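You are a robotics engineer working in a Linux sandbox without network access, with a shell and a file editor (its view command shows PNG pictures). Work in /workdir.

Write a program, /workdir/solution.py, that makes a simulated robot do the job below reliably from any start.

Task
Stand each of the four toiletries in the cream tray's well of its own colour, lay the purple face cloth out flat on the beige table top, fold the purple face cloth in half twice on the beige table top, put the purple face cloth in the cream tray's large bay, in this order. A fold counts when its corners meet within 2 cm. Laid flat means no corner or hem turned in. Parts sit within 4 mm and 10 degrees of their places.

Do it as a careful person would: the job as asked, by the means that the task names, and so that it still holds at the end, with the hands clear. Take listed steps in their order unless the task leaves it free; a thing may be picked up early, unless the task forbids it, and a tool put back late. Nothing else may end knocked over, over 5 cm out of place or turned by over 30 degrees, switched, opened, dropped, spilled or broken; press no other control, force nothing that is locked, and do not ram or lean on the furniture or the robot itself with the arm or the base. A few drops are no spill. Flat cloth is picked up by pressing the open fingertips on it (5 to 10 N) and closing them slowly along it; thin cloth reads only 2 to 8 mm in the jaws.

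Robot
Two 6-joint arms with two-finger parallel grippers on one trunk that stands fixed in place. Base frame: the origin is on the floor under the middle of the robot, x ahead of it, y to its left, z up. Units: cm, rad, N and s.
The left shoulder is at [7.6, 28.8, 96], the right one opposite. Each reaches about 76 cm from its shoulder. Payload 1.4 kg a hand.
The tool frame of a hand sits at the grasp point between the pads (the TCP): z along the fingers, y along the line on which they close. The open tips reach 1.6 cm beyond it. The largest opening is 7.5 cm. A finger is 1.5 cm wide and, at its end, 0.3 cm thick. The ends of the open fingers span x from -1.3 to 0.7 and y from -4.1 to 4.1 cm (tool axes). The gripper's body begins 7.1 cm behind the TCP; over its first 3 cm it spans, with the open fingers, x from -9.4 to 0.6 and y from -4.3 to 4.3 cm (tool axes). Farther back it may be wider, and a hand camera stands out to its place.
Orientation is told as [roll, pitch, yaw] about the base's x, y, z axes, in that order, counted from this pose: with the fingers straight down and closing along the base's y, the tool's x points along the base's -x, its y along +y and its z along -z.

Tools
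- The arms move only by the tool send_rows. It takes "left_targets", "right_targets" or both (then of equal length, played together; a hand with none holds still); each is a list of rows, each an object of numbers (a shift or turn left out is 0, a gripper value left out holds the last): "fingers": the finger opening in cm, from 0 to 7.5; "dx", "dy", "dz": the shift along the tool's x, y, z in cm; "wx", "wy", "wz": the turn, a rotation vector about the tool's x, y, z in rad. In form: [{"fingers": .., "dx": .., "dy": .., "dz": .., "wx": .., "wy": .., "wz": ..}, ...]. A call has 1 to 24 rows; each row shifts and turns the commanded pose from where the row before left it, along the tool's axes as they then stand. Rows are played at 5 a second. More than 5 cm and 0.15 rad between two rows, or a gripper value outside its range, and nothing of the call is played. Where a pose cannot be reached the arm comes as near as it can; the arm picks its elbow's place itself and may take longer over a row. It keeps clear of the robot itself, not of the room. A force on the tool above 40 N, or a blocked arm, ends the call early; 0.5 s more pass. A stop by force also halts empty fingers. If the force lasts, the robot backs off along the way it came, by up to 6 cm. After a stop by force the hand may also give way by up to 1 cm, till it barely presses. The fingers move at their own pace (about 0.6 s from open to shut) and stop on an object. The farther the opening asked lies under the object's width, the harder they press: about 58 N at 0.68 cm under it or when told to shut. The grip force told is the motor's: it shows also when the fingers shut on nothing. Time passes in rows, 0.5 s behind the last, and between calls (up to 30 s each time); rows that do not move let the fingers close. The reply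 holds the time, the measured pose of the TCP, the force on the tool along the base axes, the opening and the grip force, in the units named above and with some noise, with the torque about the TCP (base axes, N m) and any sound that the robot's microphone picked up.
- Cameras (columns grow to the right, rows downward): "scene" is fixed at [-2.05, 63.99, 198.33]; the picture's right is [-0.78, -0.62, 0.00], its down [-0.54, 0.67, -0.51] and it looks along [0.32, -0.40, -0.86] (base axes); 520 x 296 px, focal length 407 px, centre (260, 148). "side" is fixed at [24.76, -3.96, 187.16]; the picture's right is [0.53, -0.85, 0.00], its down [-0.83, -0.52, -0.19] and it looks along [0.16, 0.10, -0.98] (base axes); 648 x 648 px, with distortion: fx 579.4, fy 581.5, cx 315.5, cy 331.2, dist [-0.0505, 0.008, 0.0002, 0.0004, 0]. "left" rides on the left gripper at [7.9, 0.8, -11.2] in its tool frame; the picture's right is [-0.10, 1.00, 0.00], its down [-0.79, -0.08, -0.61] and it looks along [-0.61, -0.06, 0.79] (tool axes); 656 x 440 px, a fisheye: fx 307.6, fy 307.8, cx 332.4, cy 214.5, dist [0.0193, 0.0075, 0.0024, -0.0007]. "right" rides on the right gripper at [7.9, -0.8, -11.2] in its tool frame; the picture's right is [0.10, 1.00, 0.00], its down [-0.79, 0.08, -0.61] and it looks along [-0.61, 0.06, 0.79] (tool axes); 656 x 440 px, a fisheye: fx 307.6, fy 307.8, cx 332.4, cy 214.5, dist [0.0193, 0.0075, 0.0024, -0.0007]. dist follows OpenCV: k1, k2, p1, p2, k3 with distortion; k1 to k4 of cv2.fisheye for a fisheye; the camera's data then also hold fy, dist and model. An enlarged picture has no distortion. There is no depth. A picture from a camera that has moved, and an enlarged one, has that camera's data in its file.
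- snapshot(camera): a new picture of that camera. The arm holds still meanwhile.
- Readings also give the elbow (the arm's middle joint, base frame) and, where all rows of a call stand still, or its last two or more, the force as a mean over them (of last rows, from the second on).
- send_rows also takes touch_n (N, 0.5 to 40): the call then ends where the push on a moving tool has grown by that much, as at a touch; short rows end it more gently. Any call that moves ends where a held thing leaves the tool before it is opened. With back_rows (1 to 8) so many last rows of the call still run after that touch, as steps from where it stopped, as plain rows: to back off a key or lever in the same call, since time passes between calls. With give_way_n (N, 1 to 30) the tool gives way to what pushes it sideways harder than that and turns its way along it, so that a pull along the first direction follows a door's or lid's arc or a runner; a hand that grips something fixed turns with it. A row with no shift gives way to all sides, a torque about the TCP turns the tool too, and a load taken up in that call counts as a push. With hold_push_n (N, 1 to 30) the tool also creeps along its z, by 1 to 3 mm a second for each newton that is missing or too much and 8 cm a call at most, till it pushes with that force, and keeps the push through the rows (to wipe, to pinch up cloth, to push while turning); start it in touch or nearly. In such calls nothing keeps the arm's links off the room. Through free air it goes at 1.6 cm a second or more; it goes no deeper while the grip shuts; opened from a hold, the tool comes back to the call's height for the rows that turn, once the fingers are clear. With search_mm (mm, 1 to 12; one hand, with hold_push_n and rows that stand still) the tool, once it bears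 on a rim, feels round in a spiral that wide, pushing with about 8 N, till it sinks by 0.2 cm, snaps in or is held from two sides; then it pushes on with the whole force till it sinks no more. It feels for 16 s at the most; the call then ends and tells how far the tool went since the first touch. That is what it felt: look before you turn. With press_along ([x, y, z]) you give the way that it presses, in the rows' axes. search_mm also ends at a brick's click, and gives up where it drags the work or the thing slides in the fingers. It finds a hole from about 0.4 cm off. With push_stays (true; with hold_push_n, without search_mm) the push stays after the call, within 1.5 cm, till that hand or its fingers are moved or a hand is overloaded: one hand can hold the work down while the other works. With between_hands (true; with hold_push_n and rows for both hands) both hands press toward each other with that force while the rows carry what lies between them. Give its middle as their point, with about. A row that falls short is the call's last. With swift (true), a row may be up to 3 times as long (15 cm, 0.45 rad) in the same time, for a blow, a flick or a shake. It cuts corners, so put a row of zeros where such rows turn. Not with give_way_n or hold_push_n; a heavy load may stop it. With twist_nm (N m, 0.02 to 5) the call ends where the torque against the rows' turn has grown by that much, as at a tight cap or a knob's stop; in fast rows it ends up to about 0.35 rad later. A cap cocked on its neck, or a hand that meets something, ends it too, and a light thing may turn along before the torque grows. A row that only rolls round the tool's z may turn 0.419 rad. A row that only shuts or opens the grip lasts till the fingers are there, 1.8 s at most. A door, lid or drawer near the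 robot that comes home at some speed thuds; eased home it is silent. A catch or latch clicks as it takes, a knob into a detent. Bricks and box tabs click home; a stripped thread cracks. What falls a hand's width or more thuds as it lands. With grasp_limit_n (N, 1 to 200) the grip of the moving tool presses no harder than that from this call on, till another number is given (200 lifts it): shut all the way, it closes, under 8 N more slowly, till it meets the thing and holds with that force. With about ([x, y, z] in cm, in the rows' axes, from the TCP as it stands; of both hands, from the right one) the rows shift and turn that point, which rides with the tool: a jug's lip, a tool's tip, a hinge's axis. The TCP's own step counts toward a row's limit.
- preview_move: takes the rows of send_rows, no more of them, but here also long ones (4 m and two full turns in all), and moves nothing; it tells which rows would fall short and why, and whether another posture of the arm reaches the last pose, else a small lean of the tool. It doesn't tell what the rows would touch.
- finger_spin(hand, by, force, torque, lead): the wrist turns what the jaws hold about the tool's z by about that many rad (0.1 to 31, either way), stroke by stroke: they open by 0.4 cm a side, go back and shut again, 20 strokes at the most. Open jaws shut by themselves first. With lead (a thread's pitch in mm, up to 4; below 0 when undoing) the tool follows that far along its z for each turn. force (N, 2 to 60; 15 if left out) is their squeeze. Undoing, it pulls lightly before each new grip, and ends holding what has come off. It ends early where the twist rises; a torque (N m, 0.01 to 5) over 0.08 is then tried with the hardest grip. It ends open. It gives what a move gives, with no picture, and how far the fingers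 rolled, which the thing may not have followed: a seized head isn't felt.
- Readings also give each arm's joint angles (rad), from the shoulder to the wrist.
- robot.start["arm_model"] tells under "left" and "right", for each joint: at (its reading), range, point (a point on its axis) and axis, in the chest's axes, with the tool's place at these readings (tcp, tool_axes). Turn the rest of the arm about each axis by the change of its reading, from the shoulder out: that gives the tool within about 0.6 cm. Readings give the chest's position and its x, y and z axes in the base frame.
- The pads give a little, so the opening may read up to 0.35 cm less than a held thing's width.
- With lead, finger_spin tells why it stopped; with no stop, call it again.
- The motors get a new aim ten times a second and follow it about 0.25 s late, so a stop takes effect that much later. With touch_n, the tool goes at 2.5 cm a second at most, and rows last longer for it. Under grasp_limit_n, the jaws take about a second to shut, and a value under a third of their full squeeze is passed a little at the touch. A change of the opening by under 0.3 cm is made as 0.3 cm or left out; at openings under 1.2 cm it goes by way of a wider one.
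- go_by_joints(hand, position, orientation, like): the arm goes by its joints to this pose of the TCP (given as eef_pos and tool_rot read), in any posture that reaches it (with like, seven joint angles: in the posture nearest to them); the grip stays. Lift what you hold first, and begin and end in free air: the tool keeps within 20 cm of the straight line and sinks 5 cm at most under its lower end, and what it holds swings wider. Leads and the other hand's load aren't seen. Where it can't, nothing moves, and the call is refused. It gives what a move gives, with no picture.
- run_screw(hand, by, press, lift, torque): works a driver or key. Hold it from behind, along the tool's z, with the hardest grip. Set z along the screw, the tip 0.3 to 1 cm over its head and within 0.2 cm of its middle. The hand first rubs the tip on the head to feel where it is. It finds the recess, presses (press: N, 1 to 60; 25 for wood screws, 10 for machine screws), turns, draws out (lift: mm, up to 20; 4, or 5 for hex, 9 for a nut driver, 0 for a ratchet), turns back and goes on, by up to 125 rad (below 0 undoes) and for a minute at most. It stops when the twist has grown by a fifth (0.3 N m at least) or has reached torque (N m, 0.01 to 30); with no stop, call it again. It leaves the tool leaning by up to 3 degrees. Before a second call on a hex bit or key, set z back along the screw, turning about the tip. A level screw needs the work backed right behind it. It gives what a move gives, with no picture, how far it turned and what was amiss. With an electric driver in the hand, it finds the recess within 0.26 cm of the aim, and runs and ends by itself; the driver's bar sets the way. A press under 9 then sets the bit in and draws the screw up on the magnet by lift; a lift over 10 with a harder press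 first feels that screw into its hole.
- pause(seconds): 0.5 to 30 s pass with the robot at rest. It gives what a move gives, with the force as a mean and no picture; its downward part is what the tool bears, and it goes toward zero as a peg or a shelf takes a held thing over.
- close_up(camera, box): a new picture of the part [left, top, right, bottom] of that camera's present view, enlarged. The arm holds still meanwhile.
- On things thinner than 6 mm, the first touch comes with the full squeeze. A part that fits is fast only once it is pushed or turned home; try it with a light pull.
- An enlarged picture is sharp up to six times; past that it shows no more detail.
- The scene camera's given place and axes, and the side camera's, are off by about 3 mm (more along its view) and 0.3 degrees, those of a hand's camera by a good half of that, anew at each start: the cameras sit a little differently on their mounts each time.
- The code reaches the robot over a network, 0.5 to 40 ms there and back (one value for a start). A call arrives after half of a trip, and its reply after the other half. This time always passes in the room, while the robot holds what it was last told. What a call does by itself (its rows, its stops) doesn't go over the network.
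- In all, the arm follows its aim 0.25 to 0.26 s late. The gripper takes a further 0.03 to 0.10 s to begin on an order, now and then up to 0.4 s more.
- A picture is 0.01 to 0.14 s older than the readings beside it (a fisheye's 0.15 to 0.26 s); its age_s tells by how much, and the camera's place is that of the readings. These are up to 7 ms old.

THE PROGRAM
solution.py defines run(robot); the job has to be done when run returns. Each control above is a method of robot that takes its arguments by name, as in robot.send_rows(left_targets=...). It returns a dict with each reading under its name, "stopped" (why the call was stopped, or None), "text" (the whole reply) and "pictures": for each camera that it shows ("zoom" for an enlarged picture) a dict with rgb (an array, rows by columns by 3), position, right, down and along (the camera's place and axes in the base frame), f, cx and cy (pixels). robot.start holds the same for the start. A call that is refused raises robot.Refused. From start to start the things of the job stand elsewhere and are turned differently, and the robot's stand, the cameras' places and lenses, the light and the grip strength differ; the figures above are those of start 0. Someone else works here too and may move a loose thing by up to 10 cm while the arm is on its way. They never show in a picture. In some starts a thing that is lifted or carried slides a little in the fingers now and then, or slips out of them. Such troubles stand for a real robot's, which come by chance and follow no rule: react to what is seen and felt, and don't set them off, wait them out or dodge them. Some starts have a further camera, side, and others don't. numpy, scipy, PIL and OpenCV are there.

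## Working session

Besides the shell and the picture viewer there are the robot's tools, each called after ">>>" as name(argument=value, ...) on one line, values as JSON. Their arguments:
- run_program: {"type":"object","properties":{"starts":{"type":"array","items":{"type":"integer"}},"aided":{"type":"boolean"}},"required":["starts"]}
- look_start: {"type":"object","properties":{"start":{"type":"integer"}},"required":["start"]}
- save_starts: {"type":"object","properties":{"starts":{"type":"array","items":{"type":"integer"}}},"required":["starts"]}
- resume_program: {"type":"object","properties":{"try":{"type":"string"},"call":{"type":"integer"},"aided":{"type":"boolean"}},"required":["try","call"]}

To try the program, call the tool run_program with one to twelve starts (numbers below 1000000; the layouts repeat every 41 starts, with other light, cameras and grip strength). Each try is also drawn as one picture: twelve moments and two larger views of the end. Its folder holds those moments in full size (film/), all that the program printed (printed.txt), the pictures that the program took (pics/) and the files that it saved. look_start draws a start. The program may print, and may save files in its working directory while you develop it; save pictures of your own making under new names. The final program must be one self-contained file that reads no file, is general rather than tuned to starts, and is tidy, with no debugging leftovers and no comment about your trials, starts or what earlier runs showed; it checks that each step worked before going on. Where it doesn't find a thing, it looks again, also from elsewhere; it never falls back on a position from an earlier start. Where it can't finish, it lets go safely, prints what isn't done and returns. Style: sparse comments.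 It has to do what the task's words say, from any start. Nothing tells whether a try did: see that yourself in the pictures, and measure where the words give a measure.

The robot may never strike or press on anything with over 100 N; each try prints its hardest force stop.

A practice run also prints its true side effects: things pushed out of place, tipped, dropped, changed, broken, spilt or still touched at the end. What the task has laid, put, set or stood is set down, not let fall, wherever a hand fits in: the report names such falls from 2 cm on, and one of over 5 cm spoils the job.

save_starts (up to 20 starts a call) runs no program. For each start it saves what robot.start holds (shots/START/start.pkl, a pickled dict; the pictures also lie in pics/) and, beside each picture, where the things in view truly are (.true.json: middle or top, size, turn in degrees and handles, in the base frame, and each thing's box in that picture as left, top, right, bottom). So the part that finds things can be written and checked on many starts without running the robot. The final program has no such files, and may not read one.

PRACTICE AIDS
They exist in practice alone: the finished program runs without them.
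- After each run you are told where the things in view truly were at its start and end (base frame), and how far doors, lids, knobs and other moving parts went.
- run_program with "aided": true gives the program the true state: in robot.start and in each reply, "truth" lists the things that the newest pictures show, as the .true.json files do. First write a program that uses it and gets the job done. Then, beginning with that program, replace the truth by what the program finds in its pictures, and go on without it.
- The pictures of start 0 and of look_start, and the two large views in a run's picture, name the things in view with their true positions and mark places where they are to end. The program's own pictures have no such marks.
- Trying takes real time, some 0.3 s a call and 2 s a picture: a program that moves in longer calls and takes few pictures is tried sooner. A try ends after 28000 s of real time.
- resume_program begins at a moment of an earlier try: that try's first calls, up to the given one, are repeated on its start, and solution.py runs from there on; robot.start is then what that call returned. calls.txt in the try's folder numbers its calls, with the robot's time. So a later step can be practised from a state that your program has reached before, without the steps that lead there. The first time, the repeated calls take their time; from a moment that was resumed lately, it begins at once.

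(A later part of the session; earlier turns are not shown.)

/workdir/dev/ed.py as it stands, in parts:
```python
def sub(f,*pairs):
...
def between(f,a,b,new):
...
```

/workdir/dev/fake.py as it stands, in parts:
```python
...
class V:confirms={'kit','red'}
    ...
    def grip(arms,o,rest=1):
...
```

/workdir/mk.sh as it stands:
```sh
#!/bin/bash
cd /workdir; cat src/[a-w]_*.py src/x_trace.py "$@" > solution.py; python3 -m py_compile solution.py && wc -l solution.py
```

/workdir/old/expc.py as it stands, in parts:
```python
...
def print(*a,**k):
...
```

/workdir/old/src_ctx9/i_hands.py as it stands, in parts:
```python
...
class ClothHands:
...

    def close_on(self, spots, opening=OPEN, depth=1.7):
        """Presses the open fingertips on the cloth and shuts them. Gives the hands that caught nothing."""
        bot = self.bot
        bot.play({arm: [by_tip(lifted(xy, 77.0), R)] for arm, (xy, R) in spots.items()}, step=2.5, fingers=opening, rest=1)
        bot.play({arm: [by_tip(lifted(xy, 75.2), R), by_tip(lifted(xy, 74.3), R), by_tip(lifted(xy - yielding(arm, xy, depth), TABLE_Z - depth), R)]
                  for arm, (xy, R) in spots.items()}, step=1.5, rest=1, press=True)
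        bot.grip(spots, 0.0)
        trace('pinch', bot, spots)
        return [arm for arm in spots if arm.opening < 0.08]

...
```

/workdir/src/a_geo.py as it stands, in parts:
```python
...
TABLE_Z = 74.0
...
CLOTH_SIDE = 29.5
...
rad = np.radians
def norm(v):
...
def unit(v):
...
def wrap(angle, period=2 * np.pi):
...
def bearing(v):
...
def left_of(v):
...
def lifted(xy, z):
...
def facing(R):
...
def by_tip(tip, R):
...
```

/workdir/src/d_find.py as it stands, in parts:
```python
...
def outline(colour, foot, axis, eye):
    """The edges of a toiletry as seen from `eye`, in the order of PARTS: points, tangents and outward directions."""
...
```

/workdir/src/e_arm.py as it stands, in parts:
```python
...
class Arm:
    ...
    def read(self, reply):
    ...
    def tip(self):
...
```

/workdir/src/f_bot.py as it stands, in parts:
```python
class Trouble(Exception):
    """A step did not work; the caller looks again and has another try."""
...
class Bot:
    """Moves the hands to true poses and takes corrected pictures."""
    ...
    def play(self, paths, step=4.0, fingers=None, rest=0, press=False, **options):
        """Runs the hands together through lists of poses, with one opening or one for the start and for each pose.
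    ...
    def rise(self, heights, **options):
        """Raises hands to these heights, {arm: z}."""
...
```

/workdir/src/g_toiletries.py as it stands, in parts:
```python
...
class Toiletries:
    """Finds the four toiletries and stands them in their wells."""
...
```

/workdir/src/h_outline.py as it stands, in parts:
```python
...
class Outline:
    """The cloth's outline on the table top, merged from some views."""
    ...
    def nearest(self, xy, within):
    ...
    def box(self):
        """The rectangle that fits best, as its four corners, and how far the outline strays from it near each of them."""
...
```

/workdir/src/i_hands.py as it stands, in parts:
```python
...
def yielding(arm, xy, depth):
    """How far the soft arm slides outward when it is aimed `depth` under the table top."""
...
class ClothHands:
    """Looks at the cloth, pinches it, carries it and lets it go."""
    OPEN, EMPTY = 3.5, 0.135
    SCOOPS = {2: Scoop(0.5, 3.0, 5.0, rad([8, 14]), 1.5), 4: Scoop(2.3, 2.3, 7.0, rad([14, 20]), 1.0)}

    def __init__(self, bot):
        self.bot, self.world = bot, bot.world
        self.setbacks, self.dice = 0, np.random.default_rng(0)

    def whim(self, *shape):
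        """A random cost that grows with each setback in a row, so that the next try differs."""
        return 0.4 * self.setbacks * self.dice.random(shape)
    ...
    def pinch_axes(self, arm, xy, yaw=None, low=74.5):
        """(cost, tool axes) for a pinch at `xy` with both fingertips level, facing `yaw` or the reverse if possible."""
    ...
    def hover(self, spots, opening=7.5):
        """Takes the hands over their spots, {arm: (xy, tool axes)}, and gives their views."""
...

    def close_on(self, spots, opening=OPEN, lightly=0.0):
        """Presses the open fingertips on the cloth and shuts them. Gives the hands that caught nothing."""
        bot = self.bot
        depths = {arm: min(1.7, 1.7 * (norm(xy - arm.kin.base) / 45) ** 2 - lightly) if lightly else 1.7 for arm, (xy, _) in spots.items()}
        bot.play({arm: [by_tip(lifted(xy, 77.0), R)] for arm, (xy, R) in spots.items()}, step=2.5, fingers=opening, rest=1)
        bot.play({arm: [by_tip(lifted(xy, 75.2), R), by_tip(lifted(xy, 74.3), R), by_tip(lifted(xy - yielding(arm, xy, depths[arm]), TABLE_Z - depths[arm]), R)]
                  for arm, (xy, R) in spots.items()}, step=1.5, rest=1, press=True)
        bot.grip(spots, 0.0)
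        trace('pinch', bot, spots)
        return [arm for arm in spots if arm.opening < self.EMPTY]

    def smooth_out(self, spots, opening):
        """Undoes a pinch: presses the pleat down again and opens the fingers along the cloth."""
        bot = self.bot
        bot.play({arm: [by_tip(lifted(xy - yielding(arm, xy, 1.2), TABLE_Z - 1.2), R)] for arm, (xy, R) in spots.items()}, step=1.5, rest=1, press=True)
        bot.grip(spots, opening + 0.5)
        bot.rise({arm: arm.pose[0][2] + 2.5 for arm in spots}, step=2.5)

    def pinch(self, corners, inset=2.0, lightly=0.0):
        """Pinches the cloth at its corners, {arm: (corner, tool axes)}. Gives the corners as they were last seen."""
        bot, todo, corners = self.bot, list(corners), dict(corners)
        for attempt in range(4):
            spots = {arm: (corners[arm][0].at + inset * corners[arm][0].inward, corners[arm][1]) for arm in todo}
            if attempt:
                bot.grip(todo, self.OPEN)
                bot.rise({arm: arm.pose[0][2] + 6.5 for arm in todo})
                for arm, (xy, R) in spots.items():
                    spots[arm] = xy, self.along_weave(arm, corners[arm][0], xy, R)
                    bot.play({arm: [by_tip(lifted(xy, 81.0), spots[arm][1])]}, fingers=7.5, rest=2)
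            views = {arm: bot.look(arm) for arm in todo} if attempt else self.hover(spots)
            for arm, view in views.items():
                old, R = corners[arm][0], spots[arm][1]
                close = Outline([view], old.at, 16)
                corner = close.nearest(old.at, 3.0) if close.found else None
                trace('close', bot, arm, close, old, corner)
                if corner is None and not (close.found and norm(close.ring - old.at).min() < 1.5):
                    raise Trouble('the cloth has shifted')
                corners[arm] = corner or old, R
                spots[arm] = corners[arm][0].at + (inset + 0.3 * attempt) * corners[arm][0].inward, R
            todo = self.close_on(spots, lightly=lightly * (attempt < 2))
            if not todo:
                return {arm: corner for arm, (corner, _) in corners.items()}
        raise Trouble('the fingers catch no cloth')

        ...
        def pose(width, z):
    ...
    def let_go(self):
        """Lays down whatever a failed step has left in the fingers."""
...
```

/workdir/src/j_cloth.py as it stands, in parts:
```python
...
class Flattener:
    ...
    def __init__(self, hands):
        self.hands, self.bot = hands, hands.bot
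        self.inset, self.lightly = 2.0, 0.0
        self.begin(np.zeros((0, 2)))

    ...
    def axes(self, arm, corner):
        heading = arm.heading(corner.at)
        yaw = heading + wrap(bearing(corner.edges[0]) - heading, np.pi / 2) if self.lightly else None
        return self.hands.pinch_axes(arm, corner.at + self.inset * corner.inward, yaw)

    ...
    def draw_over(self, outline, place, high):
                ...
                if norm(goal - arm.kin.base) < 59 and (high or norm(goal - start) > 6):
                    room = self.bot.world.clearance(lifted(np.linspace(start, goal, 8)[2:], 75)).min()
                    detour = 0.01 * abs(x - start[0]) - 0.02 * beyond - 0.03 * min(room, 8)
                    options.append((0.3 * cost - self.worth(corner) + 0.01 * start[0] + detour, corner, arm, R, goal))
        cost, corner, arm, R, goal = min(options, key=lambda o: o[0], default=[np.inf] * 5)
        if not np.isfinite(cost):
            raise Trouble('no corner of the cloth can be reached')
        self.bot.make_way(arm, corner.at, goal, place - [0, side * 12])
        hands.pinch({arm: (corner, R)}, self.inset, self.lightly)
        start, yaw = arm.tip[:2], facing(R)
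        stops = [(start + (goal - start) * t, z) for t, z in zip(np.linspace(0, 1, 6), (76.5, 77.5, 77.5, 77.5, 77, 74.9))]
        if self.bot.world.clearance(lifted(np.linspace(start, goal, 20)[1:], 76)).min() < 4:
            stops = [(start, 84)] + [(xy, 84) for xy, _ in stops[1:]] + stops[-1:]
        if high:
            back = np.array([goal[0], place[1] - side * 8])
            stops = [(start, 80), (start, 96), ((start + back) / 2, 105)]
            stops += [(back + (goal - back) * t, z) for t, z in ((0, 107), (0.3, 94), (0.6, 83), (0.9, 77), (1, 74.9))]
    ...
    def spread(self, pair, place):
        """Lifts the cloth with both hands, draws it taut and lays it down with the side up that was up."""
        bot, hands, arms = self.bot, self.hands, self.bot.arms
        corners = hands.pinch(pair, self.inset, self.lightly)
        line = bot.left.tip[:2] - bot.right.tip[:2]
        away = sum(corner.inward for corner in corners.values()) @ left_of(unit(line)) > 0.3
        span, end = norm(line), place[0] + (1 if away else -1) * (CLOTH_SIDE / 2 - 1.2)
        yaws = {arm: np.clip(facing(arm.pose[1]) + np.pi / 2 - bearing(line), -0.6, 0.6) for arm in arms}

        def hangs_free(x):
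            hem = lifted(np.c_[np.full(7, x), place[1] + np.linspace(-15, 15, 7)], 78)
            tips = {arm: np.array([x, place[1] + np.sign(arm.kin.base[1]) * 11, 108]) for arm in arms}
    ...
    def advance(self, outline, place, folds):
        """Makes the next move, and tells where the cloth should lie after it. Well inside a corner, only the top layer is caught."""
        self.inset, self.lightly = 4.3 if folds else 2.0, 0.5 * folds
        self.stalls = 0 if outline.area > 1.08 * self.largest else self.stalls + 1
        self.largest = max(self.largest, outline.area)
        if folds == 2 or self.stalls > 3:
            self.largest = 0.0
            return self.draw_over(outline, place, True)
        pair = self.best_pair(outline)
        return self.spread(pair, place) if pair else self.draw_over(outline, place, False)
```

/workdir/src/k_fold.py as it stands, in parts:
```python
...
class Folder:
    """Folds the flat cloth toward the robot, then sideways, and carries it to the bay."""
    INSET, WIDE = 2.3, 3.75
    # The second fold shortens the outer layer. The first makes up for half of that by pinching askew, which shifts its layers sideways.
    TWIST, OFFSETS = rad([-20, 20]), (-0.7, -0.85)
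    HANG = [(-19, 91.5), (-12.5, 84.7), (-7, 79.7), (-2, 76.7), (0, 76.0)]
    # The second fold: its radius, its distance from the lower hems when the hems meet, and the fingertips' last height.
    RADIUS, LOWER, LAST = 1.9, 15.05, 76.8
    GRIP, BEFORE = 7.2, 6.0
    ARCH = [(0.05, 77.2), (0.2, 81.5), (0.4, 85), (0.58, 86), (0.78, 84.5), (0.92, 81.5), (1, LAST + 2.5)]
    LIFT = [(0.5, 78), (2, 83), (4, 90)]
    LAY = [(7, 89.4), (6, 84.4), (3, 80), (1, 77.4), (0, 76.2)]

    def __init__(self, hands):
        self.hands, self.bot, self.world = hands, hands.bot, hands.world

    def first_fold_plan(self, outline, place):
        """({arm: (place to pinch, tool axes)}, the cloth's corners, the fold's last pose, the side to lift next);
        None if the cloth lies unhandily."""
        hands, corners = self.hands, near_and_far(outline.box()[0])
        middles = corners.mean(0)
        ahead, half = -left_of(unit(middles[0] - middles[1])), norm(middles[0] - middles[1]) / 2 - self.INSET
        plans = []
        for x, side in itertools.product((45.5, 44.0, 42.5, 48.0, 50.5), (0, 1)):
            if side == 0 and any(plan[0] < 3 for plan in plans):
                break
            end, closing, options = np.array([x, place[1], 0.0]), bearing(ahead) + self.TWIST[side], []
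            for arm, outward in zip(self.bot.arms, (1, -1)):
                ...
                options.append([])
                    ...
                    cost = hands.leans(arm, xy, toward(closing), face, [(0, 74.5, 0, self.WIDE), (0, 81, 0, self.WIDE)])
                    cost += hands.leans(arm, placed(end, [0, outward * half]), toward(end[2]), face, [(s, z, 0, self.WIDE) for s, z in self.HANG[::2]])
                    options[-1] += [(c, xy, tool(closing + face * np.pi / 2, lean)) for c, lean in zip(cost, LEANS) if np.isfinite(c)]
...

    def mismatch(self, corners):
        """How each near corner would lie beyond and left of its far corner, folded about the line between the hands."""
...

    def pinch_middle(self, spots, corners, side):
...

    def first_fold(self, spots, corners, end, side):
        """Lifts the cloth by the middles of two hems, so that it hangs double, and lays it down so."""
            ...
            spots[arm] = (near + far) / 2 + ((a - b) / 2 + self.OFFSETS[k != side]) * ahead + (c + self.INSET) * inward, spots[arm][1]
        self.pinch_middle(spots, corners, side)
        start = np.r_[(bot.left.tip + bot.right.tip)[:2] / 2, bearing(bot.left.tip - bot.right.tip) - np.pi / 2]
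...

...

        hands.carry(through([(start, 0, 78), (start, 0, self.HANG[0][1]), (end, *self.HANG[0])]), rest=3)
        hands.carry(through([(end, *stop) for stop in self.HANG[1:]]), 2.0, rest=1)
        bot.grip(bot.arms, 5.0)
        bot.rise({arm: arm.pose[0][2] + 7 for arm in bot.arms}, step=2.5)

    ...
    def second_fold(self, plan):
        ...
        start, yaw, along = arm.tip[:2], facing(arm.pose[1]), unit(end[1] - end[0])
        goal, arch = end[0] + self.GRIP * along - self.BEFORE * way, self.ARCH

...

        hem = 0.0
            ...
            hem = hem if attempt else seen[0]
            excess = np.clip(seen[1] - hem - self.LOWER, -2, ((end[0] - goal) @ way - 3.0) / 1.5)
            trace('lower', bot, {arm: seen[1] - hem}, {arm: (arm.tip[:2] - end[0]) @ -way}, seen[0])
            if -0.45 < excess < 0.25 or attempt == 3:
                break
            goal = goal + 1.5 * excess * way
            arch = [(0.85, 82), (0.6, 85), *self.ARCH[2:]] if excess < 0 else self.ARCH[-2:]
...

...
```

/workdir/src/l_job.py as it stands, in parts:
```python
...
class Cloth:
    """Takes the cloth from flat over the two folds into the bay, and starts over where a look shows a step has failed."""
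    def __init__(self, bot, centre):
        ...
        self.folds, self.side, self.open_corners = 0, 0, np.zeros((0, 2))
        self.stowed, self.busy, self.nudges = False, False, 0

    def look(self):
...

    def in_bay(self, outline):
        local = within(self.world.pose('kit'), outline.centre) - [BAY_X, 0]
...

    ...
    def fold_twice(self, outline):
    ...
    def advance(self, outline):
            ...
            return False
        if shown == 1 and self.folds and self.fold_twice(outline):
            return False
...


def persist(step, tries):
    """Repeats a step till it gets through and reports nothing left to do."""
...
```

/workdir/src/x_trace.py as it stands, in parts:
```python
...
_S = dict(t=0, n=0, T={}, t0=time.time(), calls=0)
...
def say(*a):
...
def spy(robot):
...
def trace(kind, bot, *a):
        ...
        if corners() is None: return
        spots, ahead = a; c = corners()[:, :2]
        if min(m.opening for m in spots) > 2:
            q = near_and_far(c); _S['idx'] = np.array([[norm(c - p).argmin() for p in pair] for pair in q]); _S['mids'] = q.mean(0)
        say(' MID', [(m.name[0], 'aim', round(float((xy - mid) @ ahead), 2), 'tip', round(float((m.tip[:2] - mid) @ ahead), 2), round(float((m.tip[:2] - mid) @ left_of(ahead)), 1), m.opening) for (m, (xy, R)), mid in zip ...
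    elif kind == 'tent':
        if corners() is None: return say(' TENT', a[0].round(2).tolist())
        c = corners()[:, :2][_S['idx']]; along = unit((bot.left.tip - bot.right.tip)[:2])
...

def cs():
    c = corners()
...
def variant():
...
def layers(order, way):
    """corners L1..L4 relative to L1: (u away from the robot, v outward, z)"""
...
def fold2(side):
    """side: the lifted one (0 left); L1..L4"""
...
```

```bash
cd /workdir; cp -r src old/src_ctx16a; cat > /tmp/e1.py <<'E'
exec(open('dev/ed.py').read())
between('src/k_fold.py','    def mismatch(self','    def first_fold(self','''    def pinch_middle(self, spots):
        hands = self.hands
        trace('mid', self.bot, spots)
        empty = hands.close_on(spots, self.WIDE)
        trace('mid', self.bot, spots)
        if empty:
            hands.smooth_out(spots, self.WIDE)
            raise Trouble('the fingers catch no cloth')

''')
sub('src/k_fold.py',("self.pinch_middle(spots, corners, side)","self.pinch_middle(spots)\n        trace('tent', bot, spots, corners)"),
 ("HANG = [(-19, 91.5), (-12.5, 84.7), (-7, 79.7), (-2, 76.7), (0, 76.0)]","HANG = [(-20.5, 91.5), (-19, 89.4), (-12.5, 84.7), (-7, 79.7), (-2, 76.7), (0, 76.0)]"),
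 ("self.HANG[::2]","self.HANG[:1] + self.HANG[3::2]"),
 ("(end, *self.HANG[0])]), rest=3)\n","(end, *self.HANG[0])]), rest=3)\n        trace('hang', bot)\n"),
 ("2.0, rest=1)\n        bot.grip(bot.arms, 5.0)","2.0, rest=1)\n        trace('hang', bot)\n        bot.grip(bot.arms, 5.0)"),
 ("1.9, 15.05, 76.8","1.9, 15.3, 76.8"),("-0.45 < excess < 0.25","-0.35 < excess < 0.2"),("goal + 1.5 * excess","goal + 1.7 * excess"),("- 3.0) / 1.5)","- 3.0) / 1.7)"),
 ("self.GRIP * along - self.BEFORE","(self.GRIP - 0.25) * along - self.BEFORE"))
sub('src/i_hands.py',("def close_on(self, spots, opening=OPEN, lightly=0.0):","def close_on(self, spots, opening=OPEN, depth=1.7):"),
 ("        depths = {arm: min(1.7, 1.7 * (norm(xy - arm.kin.base) / 45) ** 2 - lightly) if lightly else 1.7 for arm, (xy, _) in spots.items()}\n",""),
 ("[by_tip(lifted(xy, 75.2), R), by_tip(lifted(xy, 74.3), R), by_tip(lifted(xy - yielding(arm, xy, depths[arm]), TABLE_Z - depths[arm]), R)]","[by_tip(lifted(xy - yielding(arm, xy, max(d, 0)), TABLE_Z - d), R) for d in (-1.2, min(-0.3, depth), depth)]"),
 ("def pinch(self, corners, inset=2.0, lightly=0.0):","def pinch(self, corners, inset=2.0, layers=1):"),
 ("todo = self.close_on(spots, lightly=lightly * (attempt < 2))","todo = self.close_on(spots) if layers == 1 else self.close_on_top(spots, layers, attempt)"),
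 ("    def smooth_out(self, spots, opening):",'''    def close_on_top(self, spots, layers, attempt):
        """Like `close_on` for the top layer alone: each try presses a little harder, till the fingers catch something."""
        todo = list(spots)
        for depth in np.arange(0.5 - 0.55 * layers, 1.5, 0.35):
            todo = self.close_on({arm: spots[arm] for arm in todo}, self.NARROW, depth)
            if not todo:
                break
        thick = {arm: spot for arm, spot in spots.items() if arm.opening > 0.58 and attempt < 2}
        if thick:
            self.smooth_out(thick, self.NARROW)
        return todo + list(thick)

    def smooth_out(self, spots, opening):'''),
 ("OPEN, EMPTY = 3.5, 0.135","OPEN, NARROW, EMPTY = 3.5, 3.2, 0.135"),
 ("rad([14, 20]), 1.0)","rad([17, 24]), 1.0)"))
sub('src/j_cloth.py',("self.inset, self.lightly = 2.0, 0.0","self.inset, self.layers = 2.0, 1"),("if self.lightly else None","if self.layers > 1 else None"),
 ("{arm: (corner, R)}, self.inset, self.lightly)","{arm: (corner, R)}, self.inset, self.layers)"),("pair, self.inset, self.lightly)","pair, self.inset, self.layers)"),
 ("self.inset, self.lightly = 4.3 if folds else 2.0, 0.5 * folds","self.inset, self.layers = 4.6 if folds else 2.0, 2 ** folds"))
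sub('src/l_job.py',("        if shown == 1 and self.folds and self.fold_twice(outline):","        if shown == 1 and self.folds and self.even(outline) and self.fold_twice(outline):"),
 ("    def in_bay(self, outline):",'''    def even(self, outline):
        """Whether the once folded cloth is as wide as when its hems meet, and as long as with the wanted shift of its layers."""
        corners = outline.box()[0]
        lengths = np.sort(norm(corners - np.roll(corners, 1, 0)))
        self.rejected += 1
        leeway = 0.05 * self.rejected
        trace('even', self.bot, lengths[:2].mean(), lengths[2:].mean() - 29.9, leeway)
        return abs(lengths[:2].mean() - 14.9) < 0.3 + leeway and abs(lengths[2:].mean() - 31.2) < 0.4 + leeway

    def in_bay(self, outline):'''),
 ("self.stowed, self.busy, self.nudges = False, False, 0","self.stowed, self.busy, self.nudges, self.rejected = False, False, 0, 0"))
sub('src/x_trace.py',("        spots, ahead = a; c = corners()[:, :2]\n","        spots, = a; c = corners()[:, :2]\n"),
 ("_S['mids'] = q.mean(0)\n","_S['mids'] = q.mean(0); _S['ahead'] = unit((q[1] - q[0]).sum(0))\n        ahead = _S['ahead']\n"),
 ("    elif kind == 'tent':\n","""    elif kind == 'hang':
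        bot.robot.snapshot(camera='left'); r = bot.robot.snapshot(camera='right')
        if corners() is not None: say(' HANG', [(m.tip.round(1).tolist(), m.opening) for m in bot.arms], (corners()[_S['idx'].T.ravel()] - np.repeat([m.tip for m in bot.arms], 2, 0)).round(1).tolist())
    elif kind == 'tent':
        spots, cc = a
        bot.play({arm: [by_tip(lifted(xy, 76.0), R)] for arm, (xy, R) in spots.items()}, step=1.5, rest=2)
        a = mismatch(bot, cc),
"""),
 ("def cs():",'''def mismatch(bot, corners):
    along, shifts = unit((bot.left.tip - bot.right.tip)[:2]), []
    for k, arm in enumerate(bot.arms):
        close, middle = Outline([bot.look(arm)], arm.tip, 20), corners[:, k].mean(0)
        near, far = (close.nearest(middle + 0.87 * (xy - middle), 3.5) if close.found else None for xy in corners[:, k])
        shifts.append([(2 * arm.tip[:2] - near.at - far.at) @ left_of(along), (near.at - far.at) @ along] if near and far else [np.nan] * 2)
    return np.array(shifts)


def cs():'''))
E
python3 /tmp/e1.py; cat > src/y_cloth.py <<'E'


def stack_trial(cloth, kind, opening):
    bot, hands = cloth.bot, cloth.hands
    o = cloth.look(); c = o.box()[0]; k = norm(c - cloth.open_corners[0]).argmin(); mid = c.mean(0)
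    say('STACK', kind, opening, 'area', o.area / CLOTH_SIDE ** 2, *fold2(cloth.side))
    if kind is None:
        return
    diag = unit(c[k] - mid)
    e = unit(c[k] - c[k - 1]); e = e if abs(e[0]) > 0.7 else left_of(e)
    yaw = {'u': bearing(e) + np.pi / 2, 'v': bearing(e), 'd': bearing(diag)}[kind]
    xy = mid + (2.0 if kind == 'd' else 1.0) * diag
    cost, R, arm = min(((*hands.pinch_axes(arm, xy, yaw, 75.5), arm) for arm in bot.arms), key=lambda option: option[0])
    hands.hover({arm: (xy, R)})
    bot.play({arm: [by_tip(lifted(xy, 78.2), R)]}, step=2.5, fingers=opening, rest=1)
    bot.play({arm: [by_tip(lifted(xy, z), R) for z in (76.3, 75.3, 73.8)]}, step=1.5, rest=1, press=True)
    z0, f0 = arm.tip[2], arm.force.round().tolist()
    bot.grip([arm], 0.0)
    at = arm.tip
    bot.play({arm: [by_tip(lifted(xy, z), R) for z in (77, 80, 86)]}, step=2.5, rest=2)
    v = bot.look(arm)
    say(' LIFT', arm.name, round(math.degrees(wrap(facing(R) - yaw, np.pi))), z0, f0, at[2], arm.opening, 'view', _S['n'], (corners() - arm.tip).round(1).tolist())
    bot.play({arm: [by_tip(lifted(xy, z), R) for z in (80, 77, 75.0)]}, step=1.5, rest=1, press=True)
    bot.play({arm: [by_tip(lifted(xy, z), R) for z in (75.05, 75.1, 75.15, 75.2)]}, fingers=np.linspace(2, opening, 5), rest=2)
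    bot.rise({arm: arm.pose[0][2] + 7}, step=2.5)


def run(robot):
    import resource
    spy(robot)
    k = variant()
    if k % 2:
        Folder.WIDE, Folder.TWIST = 5.4, rad([-14, 14])
    say('VARIANT', k)
    try:
        bot = Bot(robot)
        toiletries = Toiletries(bot)
        persist(toiletries.survey, 3)
        bot.world.berth = 0.5
        cloth = Cloth(bot, np.median(toiletries.cloth, 0) if len(toiletries.cloth) else None)
        cloth.tray.slides = 9
        real = cloth.even
        cloth.even = lambda o: real(o) or _S['t'] > 190
        while _S['t'] < (290 if cloth.folds else 250) and cloth.folds < 2:
            persist(cloth.step, 1)
        if cloth.folds == 2:
            trials = [('v', 7.2), ('u', 7.2), ('d', 7.2), ('v', 5.5), ('d', 5.5), ('u', 5.5)]
            for j in range(6):
                if _S['t'] < 310:
                    persist(lambda: stack_trial(cloth, *trials[(j + k) % 6]), 1)
            stack_trial(cloth, None, 0)
        cloth.hands.let_go()
    except Exception:
        print(traceback.format_exc()[-600:])
    say('END', resource.getrusage(resource.RUSAGE_SELF).ru_maxrss // 1024)
    print(_S['t'], _S['calls'], round(time.time() - _S['t0']), resource.getrusage(resource.RUSAGE_SELF).ru_maxrss // 1024)
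E
./mk.sh src/y_cloth.py; cat dev/fakecloth.py | head -60
```

```text
2806 solution.py
src=open('/workdir/dev/fake.py').read().split("if __name__")
exec(src[0])
RealOutline=Outline
class FO:
    found=True
    def __init__(s,P):
        P=np.array(P,float);s.ring=np.concatenate([np.linspace(a,b,int(norm(b-a)/.2),endpoint=False) for a,b in zip(P,np.roll(P,-1,0))]);s.seen=np.ones(len(s.ring),bool);s.centre=P.mean(0);s.area=cv2.contourArea(P.astype(np.float32))
        s.corners=[Corner(s.ring,s.seen,norm(s.ring-p).argmin(),.2) for p in P]
    nearest=Outline.nearest;box=Outline.box
def fsetup(k):
    rb,bot,l=setup(k);W=bot.world;W.loose={};W.filled=set(TOILETRIES);W.berth=0.5
    bot.look=lambda a:V;bot.enlarge=lambda *a:V
    send=bot.send
    def s2(rows,**k):
        for r in rows.values():
            for x in r:
                if x.get('fingers')==0:x['fingers']=1.0
        return send(rows,**k)
    bot.send=s2
    bot.play({bot.left:[(np.array([26,36,98.]),tool(0.))],bot.right:[(np.array([20,-30,98.]),tool(0.))]})
    return rb,bot,l
hem_shift=lambda *a:0.0
hem_and_fold=lambda *a:None
Folder.pinch_middle=lambda s,sp,*a:s.hands.close_on(sp,s.WIDE)
if __name__=='__main__':
  for k in map(int,sys.argv[1:]) if sys.argv[1:] else range(41):
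    rb,bot,l=fsetup(k);W=bot.world;C=np.array(l['cloth'])[:,:2];cl=Cloth(bot,C.mean(0));t0=time.time()
    out=['%.1f'%best_place(bot,W.pose('red'))[0]]
    def wrapm(obj,name,tag):
        f=getattr(obj,name)
        def g(*a):
            out.append(tag(*a));return f(*a)
        setattr(obj,name,g)
    lean=lambda R:'%d'%np.degrees(np.arccos(min(1,-R[2,2])))
    wrapm(cl.tray,'slide',lambda g:'slide%s'%(g-W.pose('red'))[:2].round())
    wrapm(cl.flattener,'spread',lambda *a:'spread');wrapm(cl.flattener,'draw_over',lambda *a:'draw'+'H'*int(a[2]))
    wrapm(cl.folder,'first_fold',lambda g,c,e,s:'F1(%s x%.0f s%d)'%(','.join(lean(R) for _,R in g.values()),e[0],s))
    wrapm(cl.folder,'second_fold',lambda p:'F2(%s%s%+d)'%(p[1].name[0],lean(p[5]),p[3][1].round()))
    wrapm(cl.folder,'stow',lambda p:'stow(%s%s in%d body%d R%s c%.1f)'%(p[1].name[0],lean(p[4]),np.degrees(bearing(p[3])),np.degrees(bearing(p[6])),lean(p[7]),p[0]))
    try:
        cl.tray.make_room(FO([C[3],C[2],C[1],C[0]+[0,6]]));p=best_place(bot,W.pose('red'))[1]
        cl.tray.make_room(FO(np.array([[-1,-1],[1,-1],[1,1],[-1,1]])*14.75+p))
    except Trouble as e:out.append('TROUBLE '+str(e))
    cl.tray.slides=9
    room,p=best_place(bot,W.pose('red'));out.append('%.1f'%room);h=14.75
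    sq=np.array([[-1,-1],[1,-1],[1,1],[-1,1]])
    def shapes():
        yield [C[3],C[2],C[1],C[0]+[0,6]]
        yield np.array([[2,14],[-1,-14],[16,-14],[20,0]])+p
        yield np.array([[-1,-1],[1,-1],[1,.8],[-.5,1]])*h+p
        yield sq*h+p
        yield sq*[7.6,h]+cl.open_corners.mean(0)+[7.4,0] if len(cl.open_corners) else sq*h+p
        yield sq*7.8+cl.open_corners[0]+[7.8,-7.8*np.sign(cl.open_corners[0][1]-p[1])] if len(cl.open_corners) else sq*h+p
        yield placed(W.pose('kit'),sq*7.8+[BAY_X,0])
    for P in shapes():
        o=FO(P);Outline=lambda *a,**k:o
        try:
            cl.centre=o.centre
            if cl.step():out.append('DONE')
        except Trouble as e:out.append('TROUBLE '+str(e))
```

```bash
cd /workdir; export OMP_NUM_THREADS=1; sed -i 's/yield sq\*\[7.6,h\]/yield sq*[7.45,15.6]/' dev/fakecloth.py; cd dev; (python3 fakecloth.py 6 10 11 12 28 & python3 fakecloth.py 29 31 33 34 35 36; wait) 2>&1 | cut -c1-260; cd ..; python3 -m pyflakes solution.py 2>&1 | head; rm -rf view/lock*
```

```text
6 [44.5  0. ] 1.3 1.3 draw spread spread F1(0,0 x46 s0) F2(l0-1) stow(l0 in0 body11 R29 c0.9) DONE 170 10s
29 [42.5 13.5] 0.5 0.5 draw spread spread F1(0,15 x46 s1) F2(l4+1) stow(l0 in0 body10 R9 c2.0) DONE 182 12s
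10 [42.5 -0.5] 1.0 1.0 spread spread spread F1(0,0 x46 s1) F2(r0+1) stow(l0 in0 body9 R29 c0.9) DONE 177 11s
31 [44.5  8.5] 1.0 1.0 spread spread spread F1(0,4 x46 s0) F2(l0-1) stow(l0 in0 body86 R29 c0.7) DONE 177 11s
11 [44.5  2.5] 1.2 1.2 draw spread spread F1(0,0 x46 s0) F2(l0-1) stow(l0 in0 body96 R30 c0.7) DONE 176 11s
33 [44.5  5.5] 1.0 1.0 spread spread spread F1(0,0 x46 s0) F2(l0-1) stow(l0 in0 body163 R9 c1.9) DONE 184 12s
12 [42.5 12.5] 0.9 0.9 draw spread spread F1(0,10 x46 s0) F2(l0-1) stow(l0 in0 body99 R29 c0.7) DONE 176 12s
34 [42.5 13.5] 0.5 0.5 draw spread spread F1(0,15 x46 s1) F2(l4+1) stow(l0 in0 body-11 R20 c1.4) DONE 179 10s
28 [44.5 -8. ] 1.1 1.1 draw spread spread F1(0,0 x46 s1) F2(r0+1) stow(l0 in0 body10 R30 c0.9) DONE 162 8s
35 [44.5  5. ] 1.3 1.3 draw spread spread F1(0,0 x46 s0) F2(l0-1) stow(l0 in0 body-2 R30 c1.3) DONE 167 8s
36 [44.5 -6. ] 1.1 1.1 draw spread spread F1(0,0 x46 s1) F2(r0+1) stow(l0 in0 body10 R30 c0.9) DONE 162 7s
python3.13: No module named pyflakes
```

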